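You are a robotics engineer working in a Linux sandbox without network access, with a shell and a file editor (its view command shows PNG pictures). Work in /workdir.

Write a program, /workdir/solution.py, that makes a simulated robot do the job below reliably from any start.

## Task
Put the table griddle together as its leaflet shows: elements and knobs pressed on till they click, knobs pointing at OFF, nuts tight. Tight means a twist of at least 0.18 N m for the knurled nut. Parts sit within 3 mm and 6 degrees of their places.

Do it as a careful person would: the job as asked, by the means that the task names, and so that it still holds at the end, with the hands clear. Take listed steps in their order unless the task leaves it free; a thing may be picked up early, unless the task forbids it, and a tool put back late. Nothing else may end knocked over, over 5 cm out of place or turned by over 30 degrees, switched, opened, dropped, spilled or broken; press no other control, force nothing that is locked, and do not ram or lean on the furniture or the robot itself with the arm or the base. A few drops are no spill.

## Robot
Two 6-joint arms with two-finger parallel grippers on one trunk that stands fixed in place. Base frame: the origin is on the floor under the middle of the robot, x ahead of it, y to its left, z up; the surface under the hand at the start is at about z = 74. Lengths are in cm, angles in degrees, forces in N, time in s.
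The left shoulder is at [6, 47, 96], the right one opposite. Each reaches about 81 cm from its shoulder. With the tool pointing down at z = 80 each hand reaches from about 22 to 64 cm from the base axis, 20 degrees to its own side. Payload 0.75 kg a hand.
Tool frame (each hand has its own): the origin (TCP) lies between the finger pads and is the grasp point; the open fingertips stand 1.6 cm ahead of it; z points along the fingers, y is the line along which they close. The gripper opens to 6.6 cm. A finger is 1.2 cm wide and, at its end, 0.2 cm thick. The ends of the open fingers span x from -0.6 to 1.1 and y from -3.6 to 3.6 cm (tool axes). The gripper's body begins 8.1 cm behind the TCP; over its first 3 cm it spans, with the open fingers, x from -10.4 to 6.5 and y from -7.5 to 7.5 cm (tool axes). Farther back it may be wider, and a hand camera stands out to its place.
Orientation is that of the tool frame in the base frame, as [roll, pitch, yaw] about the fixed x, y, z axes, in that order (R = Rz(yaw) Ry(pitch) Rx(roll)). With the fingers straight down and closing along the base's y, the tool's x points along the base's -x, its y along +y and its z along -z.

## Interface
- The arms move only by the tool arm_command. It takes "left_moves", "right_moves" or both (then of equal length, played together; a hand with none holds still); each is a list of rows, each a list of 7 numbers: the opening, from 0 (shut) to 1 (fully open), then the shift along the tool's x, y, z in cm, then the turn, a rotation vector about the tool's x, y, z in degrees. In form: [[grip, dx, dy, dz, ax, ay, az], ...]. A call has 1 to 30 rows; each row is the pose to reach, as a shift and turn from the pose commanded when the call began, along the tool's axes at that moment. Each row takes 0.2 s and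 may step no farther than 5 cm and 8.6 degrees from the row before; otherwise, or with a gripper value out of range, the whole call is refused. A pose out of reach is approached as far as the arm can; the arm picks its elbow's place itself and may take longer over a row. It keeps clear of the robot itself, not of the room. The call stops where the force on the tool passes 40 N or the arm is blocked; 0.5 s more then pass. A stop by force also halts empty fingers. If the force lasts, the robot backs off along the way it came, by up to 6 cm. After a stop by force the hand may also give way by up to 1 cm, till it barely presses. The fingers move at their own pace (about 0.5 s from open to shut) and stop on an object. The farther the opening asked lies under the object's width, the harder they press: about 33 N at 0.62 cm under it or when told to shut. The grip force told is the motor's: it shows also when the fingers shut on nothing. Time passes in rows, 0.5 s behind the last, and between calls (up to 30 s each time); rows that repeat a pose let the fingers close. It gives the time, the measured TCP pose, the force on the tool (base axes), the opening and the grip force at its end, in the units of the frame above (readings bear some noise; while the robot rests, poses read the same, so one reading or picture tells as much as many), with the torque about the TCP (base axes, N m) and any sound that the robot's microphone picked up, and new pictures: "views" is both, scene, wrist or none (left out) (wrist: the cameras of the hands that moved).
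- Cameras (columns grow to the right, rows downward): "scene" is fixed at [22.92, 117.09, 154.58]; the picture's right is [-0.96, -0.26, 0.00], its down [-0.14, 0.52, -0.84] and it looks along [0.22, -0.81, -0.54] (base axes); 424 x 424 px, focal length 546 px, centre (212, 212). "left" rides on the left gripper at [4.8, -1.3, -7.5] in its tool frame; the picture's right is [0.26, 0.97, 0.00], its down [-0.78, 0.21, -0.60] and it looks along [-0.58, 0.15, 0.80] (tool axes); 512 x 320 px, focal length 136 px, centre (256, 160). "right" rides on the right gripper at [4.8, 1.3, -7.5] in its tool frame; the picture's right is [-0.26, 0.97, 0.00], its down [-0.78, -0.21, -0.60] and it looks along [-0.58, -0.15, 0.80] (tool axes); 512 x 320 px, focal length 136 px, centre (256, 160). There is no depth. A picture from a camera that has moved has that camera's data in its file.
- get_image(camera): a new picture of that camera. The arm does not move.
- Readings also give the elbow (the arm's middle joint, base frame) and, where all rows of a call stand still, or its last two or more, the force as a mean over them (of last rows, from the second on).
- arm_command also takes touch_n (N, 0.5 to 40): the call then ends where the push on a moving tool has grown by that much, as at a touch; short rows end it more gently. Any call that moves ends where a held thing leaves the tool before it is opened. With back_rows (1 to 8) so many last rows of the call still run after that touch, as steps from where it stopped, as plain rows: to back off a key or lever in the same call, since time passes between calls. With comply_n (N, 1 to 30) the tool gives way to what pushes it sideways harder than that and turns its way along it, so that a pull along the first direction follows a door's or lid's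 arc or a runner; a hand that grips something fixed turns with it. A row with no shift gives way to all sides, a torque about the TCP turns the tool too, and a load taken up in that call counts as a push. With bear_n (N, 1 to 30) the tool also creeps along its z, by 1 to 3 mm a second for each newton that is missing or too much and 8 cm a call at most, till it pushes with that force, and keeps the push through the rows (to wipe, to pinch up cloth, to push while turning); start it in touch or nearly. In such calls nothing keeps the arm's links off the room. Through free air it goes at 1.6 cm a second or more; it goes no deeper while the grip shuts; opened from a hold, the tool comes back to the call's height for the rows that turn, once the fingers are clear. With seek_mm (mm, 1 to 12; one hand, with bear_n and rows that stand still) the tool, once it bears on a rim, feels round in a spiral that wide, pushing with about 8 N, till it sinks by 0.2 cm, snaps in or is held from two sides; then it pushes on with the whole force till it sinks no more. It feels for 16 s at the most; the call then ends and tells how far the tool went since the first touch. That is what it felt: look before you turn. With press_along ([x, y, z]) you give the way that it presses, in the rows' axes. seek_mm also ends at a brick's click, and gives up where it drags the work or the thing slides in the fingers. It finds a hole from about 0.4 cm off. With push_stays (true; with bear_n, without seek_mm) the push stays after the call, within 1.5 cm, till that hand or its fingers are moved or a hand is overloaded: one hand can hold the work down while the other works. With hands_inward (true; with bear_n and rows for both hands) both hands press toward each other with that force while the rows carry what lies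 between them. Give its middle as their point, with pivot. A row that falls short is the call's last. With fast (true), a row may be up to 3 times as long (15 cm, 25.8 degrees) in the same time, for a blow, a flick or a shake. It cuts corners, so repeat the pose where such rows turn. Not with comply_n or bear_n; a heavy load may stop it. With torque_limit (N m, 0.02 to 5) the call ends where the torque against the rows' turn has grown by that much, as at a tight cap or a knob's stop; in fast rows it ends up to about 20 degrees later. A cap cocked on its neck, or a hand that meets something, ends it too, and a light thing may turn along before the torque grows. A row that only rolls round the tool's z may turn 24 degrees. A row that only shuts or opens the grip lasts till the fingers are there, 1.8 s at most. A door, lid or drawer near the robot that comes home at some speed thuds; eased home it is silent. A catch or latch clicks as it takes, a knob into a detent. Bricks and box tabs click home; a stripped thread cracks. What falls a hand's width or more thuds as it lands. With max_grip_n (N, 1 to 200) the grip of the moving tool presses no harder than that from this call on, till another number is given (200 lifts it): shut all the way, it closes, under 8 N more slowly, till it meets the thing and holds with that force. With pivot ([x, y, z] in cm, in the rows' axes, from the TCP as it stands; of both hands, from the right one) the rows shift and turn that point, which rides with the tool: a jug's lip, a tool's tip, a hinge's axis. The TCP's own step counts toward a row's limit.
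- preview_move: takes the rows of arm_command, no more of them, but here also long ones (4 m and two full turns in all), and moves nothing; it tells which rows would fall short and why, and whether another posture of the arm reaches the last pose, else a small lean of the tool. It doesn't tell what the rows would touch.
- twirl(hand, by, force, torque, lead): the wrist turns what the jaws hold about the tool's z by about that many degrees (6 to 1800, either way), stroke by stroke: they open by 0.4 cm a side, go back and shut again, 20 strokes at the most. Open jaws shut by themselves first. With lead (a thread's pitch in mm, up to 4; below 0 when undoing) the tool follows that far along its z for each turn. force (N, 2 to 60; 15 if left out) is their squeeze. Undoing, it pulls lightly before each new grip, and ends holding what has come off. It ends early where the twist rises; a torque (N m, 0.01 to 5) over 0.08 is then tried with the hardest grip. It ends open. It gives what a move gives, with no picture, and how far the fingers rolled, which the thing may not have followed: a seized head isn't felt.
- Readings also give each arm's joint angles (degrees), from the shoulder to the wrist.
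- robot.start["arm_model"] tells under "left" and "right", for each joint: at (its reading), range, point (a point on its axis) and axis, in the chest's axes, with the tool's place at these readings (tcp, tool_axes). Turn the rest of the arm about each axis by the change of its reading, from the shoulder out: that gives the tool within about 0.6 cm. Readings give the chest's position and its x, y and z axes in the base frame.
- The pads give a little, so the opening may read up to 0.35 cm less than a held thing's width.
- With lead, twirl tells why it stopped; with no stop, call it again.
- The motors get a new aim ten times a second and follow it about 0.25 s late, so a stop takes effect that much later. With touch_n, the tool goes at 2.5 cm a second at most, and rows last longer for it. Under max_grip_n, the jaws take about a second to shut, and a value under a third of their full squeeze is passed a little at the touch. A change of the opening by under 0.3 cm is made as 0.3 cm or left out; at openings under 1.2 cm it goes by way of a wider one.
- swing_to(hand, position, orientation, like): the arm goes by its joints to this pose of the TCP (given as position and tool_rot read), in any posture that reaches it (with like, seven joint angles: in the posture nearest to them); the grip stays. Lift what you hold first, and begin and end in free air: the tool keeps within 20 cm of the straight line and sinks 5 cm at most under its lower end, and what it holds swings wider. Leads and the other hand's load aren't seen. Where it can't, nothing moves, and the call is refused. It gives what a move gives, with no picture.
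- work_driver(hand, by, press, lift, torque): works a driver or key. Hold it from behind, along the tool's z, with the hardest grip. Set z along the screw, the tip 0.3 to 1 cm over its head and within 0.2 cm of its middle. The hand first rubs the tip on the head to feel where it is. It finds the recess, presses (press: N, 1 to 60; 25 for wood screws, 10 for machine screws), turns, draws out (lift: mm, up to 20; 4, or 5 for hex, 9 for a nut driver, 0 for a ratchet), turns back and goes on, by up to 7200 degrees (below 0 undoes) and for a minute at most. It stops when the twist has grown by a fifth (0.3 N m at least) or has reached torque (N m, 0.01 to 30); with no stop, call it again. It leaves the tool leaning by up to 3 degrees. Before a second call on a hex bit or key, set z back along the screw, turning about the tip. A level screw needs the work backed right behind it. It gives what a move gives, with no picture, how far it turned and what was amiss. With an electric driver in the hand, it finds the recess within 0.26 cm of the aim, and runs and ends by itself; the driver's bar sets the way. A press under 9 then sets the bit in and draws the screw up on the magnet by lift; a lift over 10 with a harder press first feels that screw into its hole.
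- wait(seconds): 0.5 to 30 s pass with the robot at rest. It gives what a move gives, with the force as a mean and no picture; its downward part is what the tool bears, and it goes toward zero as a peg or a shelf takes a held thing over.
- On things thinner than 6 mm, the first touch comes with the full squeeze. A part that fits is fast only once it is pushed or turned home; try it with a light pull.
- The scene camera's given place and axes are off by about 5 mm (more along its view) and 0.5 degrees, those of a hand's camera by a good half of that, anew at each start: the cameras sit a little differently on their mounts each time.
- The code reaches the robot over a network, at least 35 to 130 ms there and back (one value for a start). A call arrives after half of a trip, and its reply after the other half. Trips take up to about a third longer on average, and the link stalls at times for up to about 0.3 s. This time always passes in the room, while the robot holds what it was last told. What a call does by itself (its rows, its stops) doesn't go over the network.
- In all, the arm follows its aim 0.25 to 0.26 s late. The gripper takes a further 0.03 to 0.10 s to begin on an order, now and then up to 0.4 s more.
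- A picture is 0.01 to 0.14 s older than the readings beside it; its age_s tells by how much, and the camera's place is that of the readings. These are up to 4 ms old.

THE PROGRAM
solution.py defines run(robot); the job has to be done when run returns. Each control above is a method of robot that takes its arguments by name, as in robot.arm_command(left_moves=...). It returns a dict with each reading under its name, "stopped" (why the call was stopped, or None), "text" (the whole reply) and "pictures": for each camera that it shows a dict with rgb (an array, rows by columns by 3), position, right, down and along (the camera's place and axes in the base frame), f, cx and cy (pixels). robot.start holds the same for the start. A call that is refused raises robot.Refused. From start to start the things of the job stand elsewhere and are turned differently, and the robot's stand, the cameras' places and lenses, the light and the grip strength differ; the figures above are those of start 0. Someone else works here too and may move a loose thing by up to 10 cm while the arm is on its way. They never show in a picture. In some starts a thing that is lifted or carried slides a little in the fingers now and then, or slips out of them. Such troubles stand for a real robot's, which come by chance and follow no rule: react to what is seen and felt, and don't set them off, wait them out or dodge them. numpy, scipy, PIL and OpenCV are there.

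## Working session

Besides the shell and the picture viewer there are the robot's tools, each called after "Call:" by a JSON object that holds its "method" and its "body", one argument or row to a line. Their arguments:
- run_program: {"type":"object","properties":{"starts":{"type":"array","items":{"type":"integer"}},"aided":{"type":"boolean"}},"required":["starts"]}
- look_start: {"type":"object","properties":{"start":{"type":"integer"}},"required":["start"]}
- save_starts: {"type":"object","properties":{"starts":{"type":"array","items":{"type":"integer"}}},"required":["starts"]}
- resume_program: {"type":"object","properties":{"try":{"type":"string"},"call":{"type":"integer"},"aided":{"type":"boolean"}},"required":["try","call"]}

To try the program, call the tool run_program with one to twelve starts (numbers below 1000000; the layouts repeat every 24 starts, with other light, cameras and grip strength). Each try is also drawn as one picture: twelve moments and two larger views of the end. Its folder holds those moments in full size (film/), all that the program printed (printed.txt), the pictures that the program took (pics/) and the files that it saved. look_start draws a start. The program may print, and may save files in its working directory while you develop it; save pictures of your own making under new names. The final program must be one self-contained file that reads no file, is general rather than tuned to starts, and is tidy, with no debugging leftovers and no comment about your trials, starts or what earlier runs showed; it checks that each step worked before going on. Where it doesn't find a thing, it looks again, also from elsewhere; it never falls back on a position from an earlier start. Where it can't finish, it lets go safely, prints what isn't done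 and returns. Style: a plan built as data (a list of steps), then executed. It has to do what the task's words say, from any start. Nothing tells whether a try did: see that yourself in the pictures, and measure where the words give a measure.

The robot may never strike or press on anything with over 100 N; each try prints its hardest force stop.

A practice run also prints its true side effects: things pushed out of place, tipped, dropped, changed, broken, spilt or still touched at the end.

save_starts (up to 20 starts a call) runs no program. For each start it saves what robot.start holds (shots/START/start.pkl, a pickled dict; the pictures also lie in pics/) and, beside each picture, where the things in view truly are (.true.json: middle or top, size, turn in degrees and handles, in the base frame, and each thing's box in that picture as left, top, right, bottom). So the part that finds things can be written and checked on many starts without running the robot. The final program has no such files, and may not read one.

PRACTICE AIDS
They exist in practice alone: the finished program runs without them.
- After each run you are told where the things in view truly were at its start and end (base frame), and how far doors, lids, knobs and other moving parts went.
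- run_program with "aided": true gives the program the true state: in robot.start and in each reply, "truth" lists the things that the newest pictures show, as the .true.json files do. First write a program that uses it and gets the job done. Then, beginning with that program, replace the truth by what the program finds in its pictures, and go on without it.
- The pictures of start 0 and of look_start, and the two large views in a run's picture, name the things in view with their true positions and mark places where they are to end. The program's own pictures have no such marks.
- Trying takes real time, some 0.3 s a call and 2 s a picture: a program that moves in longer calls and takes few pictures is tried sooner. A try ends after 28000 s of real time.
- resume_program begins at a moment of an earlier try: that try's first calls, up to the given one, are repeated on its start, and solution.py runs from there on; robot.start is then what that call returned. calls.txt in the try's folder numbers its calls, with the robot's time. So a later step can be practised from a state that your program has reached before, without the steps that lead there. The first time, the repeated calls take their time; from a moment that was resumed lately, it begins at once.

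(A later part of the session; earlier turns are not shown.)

```bash
cd /workdir/dev; wc -l src/*; cat src/l_fitter.py
```

```text
   105 src/a_geometry.py
   110 src/b_shape.py
    67 src/c_hand.py
   159 src/c_parts.py
   353 src/d_vision.py
   111 src/e_kinematics.py
   282 src/f_arm.py
   141 src/g_kinds.py
   229 src/h_world.py
   217 src/i_planner.py
   224 src/j_survey.py
   287 src/k_skills.py
   485 src/l_fitter.py
    55 src/m_plan.py
  2825 total
NUT_TORQUE, NUT_LEAD = 0.28, 1.0


class Fitter(Handler):
    """Slides the base, and fits the parts to it."""

    def goal(self, name, seat, base_pose=None):
        base = self.world.base if base_pose is None else Thing("base", base_pose)
        return Goal(self.arms, KINDS[name], base.pose @ seat, Relief([base] + self.world.fitted))

    def best_hold(self, arm, bites, poses):
        """The grip on the base that suits an arm best at all of some poses, with the base in view if possible."""
        grips = Kind(None, bites=bites, lean=42).grips()
        costs = grip_costs(arm, poses, grips).sum(axis=0) + [
            grip.cost + 1.5 * (inverse(grip.pose)[0, 3] > 8) for grip in grips]
        tools = self.world.base.pose @ np.array([grip.pose for grip in grips])
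        costs[self.world.relief().depth(tools, BODY_POINTS, 1.0) > -0.5] = np.inf
        note(2, "hold", arm.hand, costs.min(), carry(grips[costs.argmin()].pose, BITE), 180 - tilt_of(grips[costs.argmin()].pose))  #D
        return grips[costs.argmin()] if np.isfinite(costs.min()) else None

    def lay_hands(self, grips):
        """Brings the open hands to their grips on the base."""
        base = self.world.base
        for arm in self.arms:
            self.park(arm)
        for arm, grip in grips.items():
            arm.opening = grip.opening
        play_together({arm: arm.track(*self.route(arm, raised(base.pose @ grip.pose, 5), OPEN))
                       for arm, grip in grips.items()})
        pictures = {arm: arm.picture() for arm in grips}
        if not any(self.shows(picture, base, ROUGH) for picture in pictures.values()):
            raise Missing(base)
        for arm, grip in grips.items():
            self.shows(pictures[arm], base, ROUGH)
            arm.approach(raised(base.pose @ grip.pose, 3))
            arm.approach(base.pose @ grip.pose, clear=2.5)

    def slide(self, arms, end, push, squeeze):
        """Slides the base. A hand pushes harder the farther it stays behind, and lifts if it bears down.

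        Squeeze is the force with which it also presses away from its shoulder.
        """
        base = self.world.base
        start = flat_pose(*base.pose[:3, 3], yaw_of(base.pose))
        holds = [inverse(start) @ arm.pose for arm in arms]
        points = np.array([arm.pose[:3, 3] for arm in arms])
        ways = unit((carry(end @ inverse(start), points) - points) * LEVEL)
        outward = unit((points - [SHOULDERS[arm.hand] for arm in arms]) * LEVEL)
        forces = push * ways + squeeze * np.cross(ways, np.cross(outward, ways))
        path, pace, halts, errors = [start] + slide_path(start, end, 0.6), 1, 0, 0 * ways
        while halts < 12:
            path = path[pace:] or path[-1:]
            tracks = {}
            for arm, hold, force, error in zip(arms, holds, forces, errors):
                force[:2] /= max(1, abs(arm.lean(force)[0]) / WAIST_STRAIN, norm(force[:2]) / 20)
                aim = (arm.joints_at(path[0] @ hold) - arm.lags.mean(axis=0)
                       + arm.lean(force + 14 * min(error[2] + 0.6, 0) * UP))
                aim[0] = np.clip(aim[0], arm.joints[0] - WAIST_STRAIN, arm.joints[0] + WAIST_STRAIN)
                tracks[arm] = np.linspace(arm.aim, np.clip(aim, JOINT_LOW, JOINT_HIGH), 5)[1:]
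            play_together(tracks)
            errors = np.array([arm.error(path[0] @ hold, BITE)[:3] for arm, hold in zip(arms, holds)])
            lags, loads = (errors * ways).sum(axis=1, keepdims=True), np.array([arm.force for arm in arms])
            note(2, "slide", len(path), *[np.r_[e, f.round(1), arm.force.round()] for arm, e, f in zip(arms, errors, forces)])  #D
            self.world.put(base, shift(*-errors.mean(axis=0) * LEVEL) @ path[0])
            if len(path) == 1 and lags.max() < 0.6:
                break
            aside = (errors * LEVEL - lags * ways).mean(axis=0) * (len(arms) - 1)
            efforts = np.linalg.norm(loads, axis=1, keepdims=True)
            excess = np.maximum(efforts - 29, 0)
            pace = sum(lags.max() < lag and efforts.max() < effort for lag, effort in ((1.2, 32), (0.3, 20)))
            halts += pace == 0 or len(path) == 1
            forces = forces + (1.8 * lags + 0.25 * excess.sum() - 0.6 * excess) * ways + 1.8 * aside
            forces[:, 2] = np.clip(forces[:, 2] + 0.3 * loads[:, 2], 0, 12)

    def leave_base(self, arms):
        """Takes the hands off the base and looks where it stands."""
        play_together({arm: np.linspace(arm.aim, arm.joints - arm.lags.mean(axis=0), 4)[1:] for arm in arms})
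        for arm in arms:
            arm.opening = arm.width + 1.2
        play_together({arm: [arm.aim] * 2 for arm in arms})
        play_together({arm: arm.track(raised(arm.pose, 5), speed=6) for arm in arms})
        picture = arms[0].picture()
        for arm in arms:
            self.park(arm)
        if not self.shows(picture, self.world.base, ROUGH * 2):
            self.find_again(self.world.base)
        note(0, "base moved", self.world.base.pose[:3, 3], yaw_of(self.world.base.pose))  #D

    def holds_toward(self, bites, end):
        """The grips at some bites on the base that take it farthest toward a pose, and how far."""
        start = self.world.base.pose
        for farthest in slide_path(start, end, 1.0)[::-1]:
            grips = {arm: self.best_hold(arm, bites[arm], [start, farthest]) for arm in bites}
            if all(grips.values()):
                return grips, farthest
        return {}, start

    def move_base(self, bites, end, take_hold, push, squeeze):
        """Lays hands on the base and slides it as far toward a pose as they reach, if they do at all."""
        grips, farthest = self.holds_toward(bites, end)
        if not grips:
            return False
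        try:
            self.lay_hands(grips)
            take_hold()
            self.slide(list(bites), farthest, push, squeeze)
        except Trouble as trouble:
            print("Trying again:", trouble)
            note(0, "TROUBLE", trouble)  #D
        self.leave_base(list(bites))
        return True

    def base_is_at(self, pose, tolerance):
        error = to_twist(inverse(pose) @ self.world.base.pose)
        return norm(error[:2]) + abs(error[5]) * RAD * 10 < tolerance

    def clear_lane(self, end, then, seats):
        """Moves aside what lies in the base's way to a pose, keeping a later pose free too."""
        world = self.world
        ghosts = [Thing("base", pose) for pose in slide_path(world.base.pose, end) + [then]]
        ranks = {thing: sum(other.pose[1, 3] < thing.pose[1, 3] for other in world.loose(thing.name))
                 for thing in world.things}

        def next_in_the_way():
            options = []
            for thing in in_the_way(world, end):
                own = [seat.pose for seat in seats if seat.name == thing.name]
                own.sort(key=lambda pose: (end @ pose)[1, 3])
                if thing.name == "pin block":
                    goal = Goal(self.arms, thing.kind, thing.pose if thing.home is None else thing.home, Relief([]))
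                elif own and thing.kind.fixing != "slot":
                    goal = self.goal(thing.name, own[ranks[thing]], end)
                else:
                    raise Impasse(f"the {thing.name} is in the base's way")
                options.append((thing, choose_hop(self.arms, world, thing, goal, ghosts)))
                if options[-1][1].cost < HOP_COST + 6:
                    break
            note(1, "clear", [(t.name, round(float(c.cost), 1)) for t, c in options])  #D
            thing, choice = min(options, key=lambda option: option[1].cost, default=(None, None))
            if thing and not choice.arm:
                raise Impasse(f"the {thing.name} can't be moved out of the base's way")
            return thing, choice

        for _ in range(len(world.things)):
            if not in_the_way(world, end):
                self.review(end[:3, 3])
            if not in_the_way(world, end):
                return
            self.persist(lambda thing, choice: not thing or self.hop(thing, choice), next_in_the_way)
        raise Impasse("the base's way does not get clear")

    def draw_to(self, end, then, seats):
        """Clears a lane, and draws the base to a pose by its side walls."""
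        base = self.world.base
        wall = 13.35 * np.sign(base.pose[1, 0])

        def take_hold():
            for arm in self.arms:
                arm.grip(0)
                if abs(arm.width - 1.5) > 0.5:
                    raise Trouble("the fingers missed the base's wall")

        if not np.allclose(end, base.pose):
            self.clear_lane(end, then, seats)
            if base.home is None:
                base.home = base.pose
        for _ in range(5):
            if self.base_is_at(end, 1.6):
                return
            self.move_base({arm: [(wall * arm.side, y, 4.75, 90, 1.5, 0) for y in (-1.2, 0.3, 4.2)]
                            for arm in self.arms}, end, take_hold, 6.5, 0.0)
        raise Impasse("the base did not slide to its place")

    def work_pose(self, stages):
        """Where the base has to stand for the first stage, as a rehearsal shows, and where for the last."""
        self.world.settle()
        for end, then in itertools.islice(work_poses(self.arms, self.world, stages), 2 + 2 * len(stages)):
            with suppress(Impasse):
                Rehearsal(self).go_through(end, then, stages)
                return end, then
        raise Impasse("there is no place for the base at which the arms reach all of it")

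    def draw_base(self, stages):
        self.draw_to(*self.work_pose(stages), sum(stages, []))

    def push_base(self, arms, edge, end, push, squeeze):
        """Pushes the base by the corners of its near edge (1) or far edge (-1), each hand on its own side."""
        base = self.world.base
        facing = np.sign(base.pose[1, 0])

        def take_hold():
            play_together({arm: arm.track(shift(*base.pose[:3, :3] @ (arm.side, edge, 0) * -0.6 * facing) @ arm.pose,
                                          speed=2) for arm in arms})

        near = set(in_the_way(self.world, base.pose))
        ends = [pose for pose in slide_path(base.pose, end, 1.0) if near >= set(in_the_way(self.world, pose))]
        bites = {arm: [(14.4 * arm.side * facing, 10.15 * edge * facing, 3.8, 45 * arm.side * edge, 1.7, 0)]
                 for arm in arms}
        return bool(ends) and self.move_base(bites, ends[-1], take_hold, push, squeeze)

    def return_base(self):
        """Pushes the base back, steering it so that both hands share the load.

        Where it stands askew, the end that is ahead is first drawn level with the other.
        """
        base = self.world.base
        facing = np.sign(base.pose[1, 0])
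        for attempt in range(0 if base.home is None else 6):
            way = (base.home - base.pose)[:3, 3] * LEVEL
            now, then = (yaw_of(pose) - 90 * facing for pose in (base.pose, base.home))
            bearing, most = np.arctan2(way[1], way[0]) / RAD, 18 - 3 * attempt
            swing = then + np.clip(bearing - then, -24, 24) / 2 - now
            course = turn(z=np.clip(bearing, now + swing / 2 - most, now + swing / 2 + most))[:3, 0]
            if way @ course < 2.5:
                return
            arm, askew = self.arms[int(now > 0)], abs(now) > 12 and swing * np.sign(now) < -8 and way[0] > 6
            pivot = shift(-12 * arm.side * facing)
            level = base.pose @ pivot @ turn(z=3 * np.sign(now) - now) @ inverse(pivot)
            if not (askew and attempt % 2 == 0 and self.push_base([arm], -1, level, 9.0, 0.0)):
                self.push_base(self.arms, 1, shift(*course * (way @ course)) @ base.pose @ turn(z=swing), 9.0, 3.0)

    def return_block(self):
        """Takes the pin block back to where it stood, or just short of the base."""
        block = self.world.named("pin block")[0]
        if block.home is not None:
            relief, outline = self.world.relief(block), block.kind.shape.samples[:, :3]
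            steps = sorted(itertools.product(range(-3, 4), repeat=2), key=norm)
            spots = [shift(*step) @ block.home for step in steps if norm(step) < 3.3]
            spots = [spot for margin in (2.0, 1.0) for spot in spots if relief.depth(spot, outline, margin) < 0.05
                     and self.world.in_work_area(spot[:3, 3], 1.0)]
            if not spots:
                raise Impasse("the pin block's place is not free")
            self.bring([block], lambda: Goal(self.arms, block.kind, spots[0], relief, [0]),
                       lambda arm, twin: self.set_down(arm, spots[0] @ twin))

    def line_up(self, arm, seat, doubt):
        """Looks at the base and the load; returns the tool's pose with the load on its seat."""
        picture = arm.picture()
        self.measure_load(arm, picture)
        self.measure(picture, self.world.base, doubt)
        goal = self.world.base.pose @ seat @ inverse(arm.held)
        if arm.margin(goal) < -1:
            raise Trouble(f"the {arm.load.name} is held so that its seat is out of reach")
        return goal

    def feel_in(self, arm, seat):
        """Sets the load on its seat's mouth again and again, in a spiral, until it goes in."""
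        kind, drift = arm.load.kind, np.zeros(3)
        height = max(kind.entry, DECK - seat[2, 3]) + 2
        self.travel(arm, raised(self.world.base.pose @ seat, height) @ inverse(arm.held))
        goal = self.line_up(arm, seat, ROUGH * 0.5)
        for attempt in range(20):
            point = arm.held[:3, 3]
            if attempt % 5 == 0:
                arm.approach(raised(goal, kind.entry + 0.5), point, 0.3)
                goal = self.line_up(arm, seat, FINE)
            radius = 0.9 * kind.play * np.sqrt(attempt)
            offset = radius * np.array([np.cos(2.4 * attempt), np.sin(2.4 * attempt), 0])
            arm.approach(shift(*(offset + drift)) @ raised(goal, kind.entry), point, 0.3, 0.95)
            error = -arm.error(goal, point)
            enough = min(max(kind.bed - 0.02 * attempt, 0.33 - 0.006 * attempt),
                         kind.entry - kind.drop(inverse(arm.held)) - 0.1)
            note(1, "peck", attempt, "offset", offset[:2], "at", error, "sunk", kind.entry - error[2], "of", enough)  #D
            if arm.clicked or kind.entry - error[2] > enough and norm(error[:2]) < 0.22 + radius:
                return goal
            drift += 0.4 * (offset - error[:3]) * LEVEL
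        raise Trouble(f"the {arm.load.name} did not go in")

    def slot_in(self, arm, seat):
        """Lowers a sheet corner first, weaving to find the groove, and slides it to the groove's end.

        Where it misses the groove, the rim turns it level; then the other corner has its turn.
        """
        entry, half = arm.load.kind.entry, arm.load.kind.shape.samples[:, 0].max()
        self.travel(arm, raised(self.world.base.pose @ seat, entry + 2) @ inverse(arm.held))
        goal = self.line_up(arm, seat, ROUGH * 0.5)
        along, across, _ = (self.world.base.pose @ seat)[:3, :3].T
        pivot = shift(*carry(goal, BITE))
        tilted = {end: pivot @ turn(*end * across / half / RAD) @ inverse(pivot) @ goal for end in (-1, 1)}
        first = max(tilted, key=lambda end: arm.margin(tilted[end]))
        for attempt in range(8):
            end, pose = (-first, goal) if attempt % 2 else (first, tilted[first])
            dip = 1 - end * carry(inverse(arm.held), BITE)[0] / half
            lead, weave = end * along * (1 + 0.12 * attempt), across * (0.3 + 0.04 * attempt) * (-1) ** (attempt // 2)
            arm.approach(shift(*-lead) @ raised(pose, entry + dip), clear=0.5, beyond=0.15)
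            arm.play(arm.aims_for([
                arm.joints + arm.steps(arm.held[:3, 3], weave * np.sin(8 * part) * min(2 - 1.4 * part, 1) - part * UP)
                for part in np.linspace(0, dip + 0.25, 31)[1:]]))
            note(1, "weave", attempt, -arm.error(goal, BITE)[:3] @ np.c_[along * end, across, UP], arm.force)  #D
            arm.move(*(shift(*part * lead) @ raised(pose, entry - 0.35) for part in (-0.8, 1.2)), speed=1.2)
            note(1, "slid", attempt, -arm.error(goal, BITE)[:3] @ np.c_[along * end, across, UP], arm.force)  #D
            arm.move(shift(*0.6 * lead) @ raised(pose, entry - 0.9), raised(pose, -0.25), speed=1.2)
            note(1, "slot", attempt, -arm.error(goal, BITE)[:3] @ np.c_[along * end, across, UP], arm.force)  #D
            if -arm.error(goal, BITE)[2] < 0.35 + 0.08 * attempt:
                arm.bear(6)
                arm.sway(2)
                note(1, "slot end", -arm.error(goal, BITE)[:3] @ np.c_[along * end, across, UP], arm.force)  #D
                arm.held = inverse(arm.pose) @ self.world.base.pose @ seat
                return
        raise Trouble(f"the {arm.load.name} did not go in")

    def sink(self, arm, goal):
        """Lowers the load from its seat's mouth to the bottom, and sways it so that it settles."""
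        kind, axes = arm.load.kind, arm.load.pose[:3, :3]
        point, drop = arm.held[:3, 3], kind.drop(inverse(arm.held))
        left = max(-arm.error(goal, point)[2] - drop, 0)
        arm.ramp(arm.steps(point, -(left + 0.1) * UP), 2 + int(left / 0.25))
        if kind.rub:
            arm.rub(axes @ kind.rub)
            note(1, "rub", -arm.error(goal, point), arm.force)  #D
            arm.bear(6)
        if kind.snug:
            steps = arm.lean(axes @ kind.snug)
            arm.ramp(steps, 3)
            arm.sway(3)
            note(1, "snug", -arm.error(goal, point), arm.force)  #D
            arm.ramp(-steps, 2)
        for force in (3, 3.5, 5):
            if force > 3:
                arm.bear(3 + force)
            arm.sway(force)
            left = -arm.error(goal, point)[2] - drop
            note(1, "sink", force, -arm.error(goal, point), "drop", drop, arm.force)  #D
            if left < 0.2:
                return
        if left > 0.45:
            raise Trouble(f"the {arm.load.name} sticks above its seat")

    def press(self, arm, goal, forces=(10, 16, 21, 25)):
        """Presses straight down, harder and harder until it clicks."""
        with suppress(Trouble):
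            for force in forces:
                if not arm.clicked:
                    arm.bear(force)
                    note(1, "press", force, -arm.error(goal, BITE)[:3], arm.force)  #D

    def pat(self, arm, thing, seat):
        """Presses a part home with the fingertips: until it clicks, or swaying until it lies flat."""
        base, grips = self.world.base, Kind(None, bites=thing.kind.pats).grips()
        costs = grip_costs(arm, [base.pose @ seat], grips)[0] + [
            grip.cost + norm(to_twist(inverse(arm.pose) @ thing.pose @ grip.pose)[3:]) / 200 for grip in grips]
        grip = grips[costs.argmin()]
        self.travel(arm, raised(base.pose @ seat @ grip.pose, 3), grip.width)
        self.shows(arm.picture(), base, FINE * 4)
        goal = base.pose @ seat @ grip.pose
        arm.approach(raised(goal, 0.4), clear=0.5, beyond=0.6)
        if thing.kind.fixing == "click":
            self.press(arm, goal, (12, 20, 25, 29, 32, 35))
        else:
            for force in (2.5, 3.5, 5, 6, 7):
                arm.bear(3 + force)
                arm.sway(force)
                note(1, "pat", force, -arm.error(goal, BITE), arm.force)  #D
                if -arm.error(goal, BITE)[2] < 0.05 * force:
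                    break
        self.let_go(arm, 0)
        if thing.kind.fixing == "click" and not arm.clicked:
            raise Trouble(f"the {thing.name} did not click")

    def wind_back(self, arm, hold, roll):
        """Opens the fingers around the nut, and rolls the wrist back for a stroke."""
        base = self.world.base
        arm.grip(4.0)
        if norm(arm.error(base.pose @ hold, UP)[:3] * (1, 1, 1.4)) > 0.43 or not arm.aim_known:
            self.let_go(arm, 0)
            arm.fix_aim()
            arm.move(raised(base.pose @ hold, 2.5))
            self.measure(arm.picture(), base, ROUGH * 0.5)
            arm.arrive(base.pose @ hold, 1.5)
            arm.relax()
        arm.ramp(ROLL * (roll - arm.aim[5]), 14)

    def spin(self, arm, hold):
        """Runs the nut down by one long stroke in a light grip; returns whether it ran freely."""
        self.wind_back(arm, hold, -155)
        arm.grip(2.2)
        with suppress(Trouble):
            arm.ramp(ROLL * 310, 20, torque_limit=NUT_TORQUE / 2)
        note(1, "spin", -arm.error(self.world.base.pose @ hold, UP)[:3], arm.width, arm.joints[5], (arm.aim - arm.joints)[5])  #D
        return arm.aim_known

    def tighten(self, arm, hold):
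        """Turns the nut in a hard grip; returns whether it took the full twist and hardly moved."""
        self.wind_back(arm, hold, -60)
        reply = self.robot.twirl(hand=arm.hand, by=90, force=60, torque=NUT_TORQUE, lead=NUT_LEAD)
        arm.read(reply)
        arm.lose_aim()
        arm.opening = arm.width
        note(1, "twirl", -arm.error(self.world.base.pose @ hold, UP)[:3], arm.width, reply["fingers rolled"], reply["stopped"])  #D
        return "torque" in (reply["stopped"] or "") and reply["fingers rolled"] < 45

    def screw(self, arm, goal):
        """Spins the nut down and tightens it, with the fingertips well above the base's wall."""
        hold = inverse(self.world.base.pose) @ raised(goal, 0.18)
        arm.relax()
        arm.load.pose, arm.load = arm.pose @ arm.held, None
        for stroke in range(16):
            with suppress(Trouble):
                if (not self.spin(arm, hold) and stroke > 3 or stroke > 7) and self.tighten(arm, hold):
                    return
        raise Impasse("the nut does not get tight")

    def check(self, arm, thing, seat):
        """Looks whether a part that was let go sits on its seat; in doubt, from more sides."""
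        base, kind, gains = self.world.base, thing.kind, []
        points = kind.shape.samples[:, :3] * (1 if kind.period else UP)
        arm.grip(OPEN)
        for roll in (None, 0, 80, -80):
            picture = arm.picture() if roll is None else self.view(arm, thing.middle, 15, roll)
            if picture is None or not self.shows(picture, base, FINE * 9):
                continue
            if not roll or not gains:
                offset, doubt, gains = np.eye(4), ASTRAY, []
            seated = self.world.fit(picture, thing, EXACT, base.pose @ seat)
            astray = self.world.fit(picture, thing, doubt, base.pose @ seat @ offset)
            offset, doubt = inverse(base.pose @ seat) @ picture.pose @ astray.pose, astray.covariance + EXACT
            thing.pose = base.pose @ seat @ offset
            gains.append(astray.quality - seated.quality)
            gaps = carry(offset, points) - points
            gaps[:, 2] *= np.where(gaps[:, 2] > 0, 0.6, 0.4)
            near = np.linalg.norm(gaps, axis=1).max() < kind.leeway + 0.05 * min(thing.refits, 2)
            middle = points.mean(axis=0)  #D
            note(0, "CHECK", thing.name, "seated", seated.quality, "astray", astray.quality, "share", seated.share, carry(offset, middle) - middle, to_twist(offset)[3:], near)  #D
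            keep("fit", n=picture.n, name=thing.name, pose=astray.pose)  #D
            if seated.quality > kind.sure - 0.12 and (near or len(gains) > bool(kind.rub) and np.mean(gains) < 0.03):
                thing.pose, thing.seat = base.pose @ seat, seat
                return
        thing.refits += 1
        raise (Trouble if kind.fixing in ("lay", "slot") else Impasse)(f"the {thing.name} does not sit right")

    def fit(self, name, seat):
        """Fits one more part of a kind."""
        def finish(arm, twin):
            thing = arm.load
            if thing.kind.fixing == "slot":
                self.slot_in(arm, seat @ twin)
            else:
                fasten = {"lay": self.sink, "click": self.press, "screw": self.screw}[thing.kind.fixing]
                fasten(arm, self.feel_in(arm, seat @ twin))
            self.let_go(arm, 0.6)
            if thing.kind.pats and not arm.clicked:
                self.pat(arm, thing, seat @ twin)
            self.check(arm, thing, seat @ twin)
        self.bring(self.world.loose(name), lambda: self.goal(name, seat), finish)


class Rehearsal(Fitter):
    """Goes through steps on a copy of the world without moving, to see whether they can be done."""

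    def __init__(self, fitter):
        self.arms, self.world = fitter.arms, deepcopy(fitter.world)

    def go_through(self, end, then, stages):
        _quiet.append(1)  #D
        try:  #D
            self._go(end, then, stages)  #D
        except Impasse as impasse:  #D
            _quiet.pop(); note(0, "REHEARSAL fails:", impasse); raise  #D
        _quiet.pop()  #D
    def _go(self, end, then, stages):  #D
        self.draw_to(end, then, sum(stages, []))
        for seat in stages[0]:
            self.fit(seat.name, seat.pose)
        if stages[1:]:
            self.work_pose(stages[1:])

    def review(self, point):
        """Nothing has been moved in a rehearsal."""

    def move_base(self, bites, end, *_):
        self.world.put(self.world.base, self.holds_toward(bites, end)[1])

    def hop(self, thing, choice):
        thing.home, thing.pose = thing.pose, choice.spot
        return True

    def fit(self, name, seat):
        goal = self.goal(name, seat)
        for _ in range(4):
            thing, choice = self.choose(self.world.loose(name), goal)
            if choice.spot is None:
                thing.pose, thing.seat = self.world.base.pose @ seat, seat
                return
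            self.hop(thing, choice)
        raise Impasse(f"the {name} does not get to its seat")
```

```bash
cd /workdir/dev; cat src/k_skills.py
```

```text
# --------------------------------------------------------------------------------------
# Handling the things.
# --------------------------------------------------------------------------------------

FINE = spread(0.15, 0.15, 0.12, 0.4, 0.4, 1.5)
ASTRAY = spread(0.4, 0.4, 0.3, 4, 4, 4)
IN_HAND = spread(0.1, 0.05, 0.08, 0.7, 1.8, 1.0)
SLID = spread(0.55, 0.06, 0.4, 1.0, 8, 1.2)


class Handler(Surveyor):
    """Picks things up and sets them down."""

    def shows(self, picture, thing, doubt):
        """Whether a picture shows a thing near its pose; if so, the pose is updated from it."""
        fit = self.world.fit(picture, thing, doubt, thing.resting_pose)
        _pose, thing.pose = thing.pose, thing.resting_pose; logfit(self, picture, thing, doubt, fit); thing.pose = _pose  #D
        seen = fit.quality > thing.kind.sure - 0.08
        if seen:
            self.world.put(thing, picture.pose @ fit.pose)
        return seen

    def measure(self, picture, thing, doubt):
        if not self.shows(picture, thing, doubt):
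            raise Missing(thing)

    def measure_load(self, arm, picture):
        """Updates how the thing in a hand lies between the fingers; it may have slid."""
        thing, bite = arm.load, inverse(arm.gripped) @ shift(*BITE)
        if arm.width < EMPTY:
            raise Trouble(f"the {thing.name} slipped out of the fingers")
        thing.pose = arm.pose @ arm.gripped
        clamped = np.diag([1, 1, 1, 0.03, 1, 0.03]) if thing.kind.fixing == "slot" else 1
        near, far = (self.world.fit(picture, thing, moved_spread(bite, doubt * clamped)) for doubt in (IN_HAND, SLID))
        change = to_twist(inverse(near.pose @ bite) @ far.pose @ bite)
        slid = (far.quality > max(near.quality + 0.1, thing.kind.sure) and far.surprise < 3.8
                and change @ np.linalg.solve(IN_HAND, change) > 9)
        if far.quality > near.quality + 0.07: note(1, "SLID", slid, near.quality, far.quality, far.surprise, change)  #D
        fit = far if slid else near
        logfit(self, picture, thing, moved_spread(bite, SLID if slid else IN_HAND), fit)  #D
        if fit.quality > thing.kind.sure - 0.12 and fit.surprise < 3.8:
            arm.held = inverse(arm.pose) @ picture.pose @ fit.pose
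        if slid:
            arm.gripped = arm.held

    def absent(self, pictures, point, radius):
        """The loose things near a point that the pictures should show, but don't."""
        found = []
        for thing in self.world.things:
            if (thing.posture is not None and thing.kind.bites and "guard" not in thing.name
                    and norm((thing.pose[:3, 3] - point)[:2]) < radius):
                fits = [self.world.fit(picture, thing, ROUGH) for picture in pictures]
                note(2, "roll call", thing.name, [(round(f.quality, 2), round(float(f.share), 2), round(norm(f.pose[:3, 3]))) for f in fits])  #D
                if max(fit.share for fit in fits) > 0.7 and max(fit.quality for fit in fits) < 0.33:
                    found.append(thing)
        return found

    def pick(self, thing, arm, grip):
        note(0, "pick", thing.name, arm.hand, thing.pose[:3, 3], "lean", 180 - tilt_of(grip.pose), "skew", grip.unskewed and to_twist(inverse(grip.unskewed.pose) @ grip.pose)[3:], "opening", grip.opening, arm.joints_at(thing.pose @ grip.pose))  #D
        wide = max(grip.opening, 4.5)
        clear = self.lift_needed(arm, thing.pose @ grip.pose, wide, 0.6)
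        self.travel(arm, raised(thing.pose @ grip.pose, clear + 3), wide)
        self.measure(arm.picture(), thing, ASTRAY if thing.posture is None else ROUGH)
        arm.mishaps.append(thing.pose @ grip.pose)
        if arm.margin(thing.pose @ grip.pose) < 0:
            raise Trouble(f"the {thing.name} is out of this grip's reach")
        arm.approach(raised(thing.pose @ grip.pose, clear))
        self.measure(arm.picture(), thing, FINE)
        arm.opening = grip.opening
        arm.arrive(thing.pose @ grip.pose, max(clear - 0.4, 0))
        arm.grip(0)
        note(1, "gripped", arm.width, "of", grip.width, to_twist(inverse(arm.pose) @ thing.pose @ grip.pose))  #D
        if arm.width < EMPTY:
            self.world.phantoms.append(Thing(thing.name, thing.pose))
        if not -0.27 < arm.width - grip.width < (0.9 if grip.unskewed else 0.45) or arm.width < EMPTY:
            raise Trouble(f"the fingers missed the {thing.name}")
        astray = to_twist(inverse(arm.pose) @ thing.pose @ grip.pose) * (1, 0, 1, 0, 1, 0)
        taken = grip if arm.width > grip.width + 0.15 else grip.square()
        arm.held = arm.gripped = from_twist(astray) @ inverse(taken.pose)
        arm.load, arm.origin, arm.clicked = thing, arm.pose @ arm.held, False
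        if thing.home is None:
            thing.home = thing.resting_pose
        thing.seat = thing.posture = None
        arm.move(raised(arm.pose, 2.5), speed=4)
        self.measure_load(arm, arm.picture())
        arm.mishaps.pop()

    def let_go(self, arm, slack=1.2):
        """Stops pushing, opens the fingers and lifts them clear."""
        if arm.load:
            arm.load.pose = arm.pose @ arm.held
        arm.relax()
        arm.grip(arm.width + slack)
        arm.load = None
        arm.move(raised(arm.pose, self.lift_needed(arm, arm.pose, arm.opening, 1.5)), speed=6)

    def set_down(self, arm, pose):
        thing = arm.load
        note(0, "set down", thing.name, pose[:3, 3], yaw_of(pose))  #D
        self.travel(arm, raised(pose, 3.5) @ inverse(arm.held))
        picture = arm.picture()
        self.measure_load(arm, picture)
        for other in self.absent([picture], pose[:3, 3], 13) if pose is not arm.origin else ():
            raise Missing(other)
        arm.land(pose @ inverse(arm.held), arm.held[:3, 3])
        note(1, "landed", (arm.pose @ arm.held - pose)[:3, 3])  #D
        if (arm.pose @ arm.held - pose)[2, 3] > 0.7:
            arm.mishaps.append(arm.pose)
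            if pose is arm.origin:
                arm.origin = None
            raise Occupied(pose[:3, 3])
        self.let_go(arm)
        posture = thing.kind.postures()[thing.lie]
        thing.posture = raised(posture, pose[2, 3] - posture[2, 3] - TABLE)
        arm.grip(OPEN)
        self.measure(arm.picture(), thing, FINE * 4)

    def empty_hands(self):
        """Sets down what the hands hold, where it came from if that can be, and lifts them clear."""
        for arm in self.arms:
            if arm.load:
                arm.grip(0)
            if arm.load and arm.width > EMPTY:
                arm.move(raised(arm.pose, 3), speed=4)
                self.world.settle()
                relief = self.world.relief(arm.load)
                spots = list(free_spots(self.world, arm.load, relief, arm.load.kind.postures()[arm.load.lie]))
                if (arm.origin is not None and tilt_of(arm.origin) < 5
                        and not self.world.base.covers(arm.origin[:3, 3], 0)):
                    spots = [arm.origin]
                costs = grip_costs(arm, spots, [Grip(inverse(arm.held), arm.width)], relief)[:, 0]
                costs += [0.05 * norm((spot - arm.pose)[:3, 3]) for spot in spots]
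                self.set_down(arm, spots[costs.argmin()])
            elif arm.load or self.lift_needed(arm, arm.pose, arm.width, 0.5):
                self.let_go(arm)

    def examine(self, guesses):
        """Looks from nearby at some guesses for one spot, as they are and at a slant; returns the best."""
        looks, results = self.close_looks(max(guesses, key=lambda guess: guess.middle[2])), []
        for guess in guesses:
            slanted = Thing(guess.name, guess.pose, posture=None)
            results += [(self.world.judge(looks, guess), guess), (self.world.judge_slanted(looks, slanted) - 0.06, slanted)]
        note(1, "examine", [(round(float(q), 2), *t.middle.round(1).tolist(), round(tilt_of(t.pose))) for q, t in results])  #D
        for p in looks: keep("fit", n=p.n, name=guesses[0].name, pose=inverse(p.pose) @ max(results, key=lambda r: r[0])[1].pose)  #D
        return max(results, key=lambda result: result[0])

    def search(self, thing):
        """Looks for a thing around where it was last, and then all over the table."""
        world, point, pictures = self.world, np.r_[thing.pose[:2, 3], TABLE], []
        near, far = sorted(self.arms, key=lambda arm: norm(point - SHOULDERS[arm.hand]))
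        levels = (0, FLOOR, BRACKET, DECK) if world.base.covers(point, 8) and "plate" not in thing.name else (0,)
        postures = [raised(posture, level) for level in levels for posture in thing.kind.postures()]
        world.things.remove(thing)
        try:
            for arm, roll in ((None, 0), (near, None), (far, None), (near, 70), (far, 70)):
                views = self.sweep(arm, roll) if arm else [
                    self.view(near, point + max(levels) / 2 * UP, 24, roll) for roll in (-50, 50)]
                pictures += world.mark_backdrop([picture for picture in views if picture], thing)
                view = TopView(pictures)
                found = [entry for posture in postures if pictures
                         for entry in world.candidates(view, thing.name, 1, posture, True)]
                guesses = [guess for quality, guess in sorted(found, key=lambda entry: -entry[0]) if quality > 0.28]
                for _ in range(3):
                    nearby = [guess for guess in guesses if norm((guess.middle - guesses[0].middle)[:2]) < 3]
                    guesses = [guess for guess in guesses if guess not in nearby]
                    quality, best = self.examine(nearby) if nearby else (0, None)
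                    if quality > thing.kind.sure and not any(
                            norm(twin.middle - best.middle) < 1.2 for twin in world.named(thing.name)):
                        thing.pose, thing.posture = best.pose, best.posture
                        note(0, "FOUND", thing.name, thing.pose[:3, 3], tilt_of(thing.pose), "slanted" if thing.posture is None else "")  #D
                        return
            raise Impasse(f"the {thing.name} was not found again")
        finally:
            world.things.append(thing)

    def tip_over(self, thing):
        """Rolls a thing over the edge it stands on, with a fingertip pressed on its top."""
        relief, bearing, options = self.world.relief(thing), np.arctan2(*thing.pose[1::-1, 2]) / RAD, []
        grips = Kind(None, bites=[(0, 0, 0, 90, 0, 0)], lean=30).grips()
        for arm, way in itertools.product(self.arms, range(0, 360, 45 if tilt_of(thing.pose) > 135 else 180)):
            frame = flat_pose(*thing.middle[:2], 0, bearing + way)
            x, _, z = carry(inverse(frame) @ thing.pose, thing.kind.shape.samples[:, :3]).T
            edge, touch = np.array([x.max(), 0, z.min()]), np.array([x[z > z.max() - 0.3].max() - 0.3, 0, z.max()])
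            arc = np.array([frame @ shift(*edge + carry(turn(y=angle), touch - edge)) for angle in range(0, 66, 5)])
            costs = grip_costs(arm, arc[[0, -1]], grips, relief, True).sum(axis=0) + [grip.cost for grip in grips]
            options.append((costs.min() + 3 * (way != 180), arm, arc @ grips[costs.argmin()].pose))
        cost, arm, arc = min(options, key=lambda option: option[0])
        note(0, "TIP OVER", thing.name, cost, arm.hand)  #D
        if np.isinf(cost):
            raise Impasse(f"the {thing.name} has fallen so that it can't be turned back")
        start, ways = inverse(thing.pose) @ arc[0], (arc - arc[0])[:, :3, 3]
        self.travel(arm, raised(arc[0], 3), 4.5)
        self.measure(arm.picture(), thing, ROUGH)
        arm.opening = 0
        arm.land(thing.pose @ start, BITE)
        arm.bear(3)
        arm.play([arm.aim + arm.steps(BITE, way) + arm.lean(3 * unit(ways[-1] * LEVEL)) for way in ways])
        arm.move(shift(*ways[-1] * LEVEL / 2) @ raised(arm.pose, 4), speed=6)

    def find_again(self, thing):
        """Finds out where a thing is now."""
        world = self.world
        if thing is world.base:
            world.put(thing, self.find_base(thing.pose[:3, 3]))
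            for picture in self.overview(thing.pose[:3, 3]):
                self.measure(picture, thing, ROUGH * 4)
        elif thing.posture is None and world.base.covers(thing.pose[:3, 3], 1):
            if world.judge_slanted(self.close_looks(thing), thing) < thing.kind.sure + 0.04:
                self.search(thing)
            else: note(0, "FOUND at once", thing.name, thing.pose[:3, 3], tilt_of(thing.pose))  #D
        elif "guard" in thing.name:
            rack = world.named("rack")[0]
            before = inverse(rack.pose)
            self.search(rack)
            for other in world.things:
                if "guard" in other.name and other.seat is None:
                    other.pose, other.posture = rack.pose @ before @ other.pose, shift(z=RACK_FLOOR)
        else:
            self.search(thing)
        if thing.lie and not thing.kind.grips(posture=thing.lie):
            self.tip_over(thing)
            raise Missing(thing)

    def review(self, point):
        """Looks over the things around a point, and finds those again that have been moved."""
        for thing in self.absent(self.overview(point), point, 32):
            self.find_again(thing)

    def persist(self, action, choose):
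        """Repeats an action on what is chosen for it, until it reports that it is done."""
        doubtful, occupied = [], []
        for _ in range(12):
            try:
                while doubtful:
                    self.empty_hands()
                    self.find_again(doubtful[-1])
                    doubtful.pop()
                while occupied:
                    self.review(occupied.pop())
                self.world.settle()
                thing, choice = choose()
                doubtful = [thing]
                if action(thing, choice):
                    return
                doubtful = []
            except Impasse:
                raise
            except Trouble as trouble:
                note(0, "TROUBLE", trouble)  #D
                print("Trying again:", trouble)
                if isinstance(trouble, Missing) and trouble.thing not in doubtful:
                    doubtful.append(trouble.thing)
                if isinstance(trouble, Occupied):
                    occupied = [trouble.point]
        raise Impasse("it did not work in several tries")

    def choose(self, things, goal):
        """Of some things, the one to take to a goal, and how. Bulky ones near the robot go first."""
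        things = [thing for thing in things if thing.posture is None] or things
        options = [(thing, goal.from_poses([thing.pose], self.world.relief(thing))[0]) for thing in things]
        least = min([costs[0] for _, costs in goal.options.values()], default=np.inf)
        if min(choice.cost for _, choice in options) > least + HOP_COST and "guard" not in things[0].name:
            options += [(thing, choose_hop(self.arms, self.world, thing, goal)) for thing in things]
        note(1, "choose", least, [(round(float(c.cost), 1), c.arm and c.arm.hand) for _, c in options])  #D
        thing, choice = min(options, key=lambda pair: pair[1].cost + 0.03 * pair[0].kind.bulk * pair[0].pose[0, 3])
        if not choice.arm or not goal.options:
            raise Impasse(f"no grip takes the {thing.name} to its place")
        return thing, choice

    def hop(self, thing, choice):
        self.pick(thing, choice.arm, choice.grip)
        self.set_down(choice.arm, choice.spot)
        return True

    def bring(self, things, make_goal, finish):
        """Takes one of some things to a goal, by way of other spots where it must."""
        def action(thing, choice):
            if choice.spot is not None:
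                return not self.hop(thing, choice)
            self.pick(thing, choice.arm, choice.grip)
            goal = make_goal()
            twin = grip_costs(choice.arm, goal.poses, [choice.grip], goal.relief, True).argmin()
            choice.arm.mishaps.append(goal.poses[twin] @ choice.grip.pose)
            finish(choice.arm, turn(z=thing.kind.yaws()[twin]))
            choice.arm.mishaps.pop()
            return True
        self.persist(action, lambda: self.choose(things, make_goal()))
```

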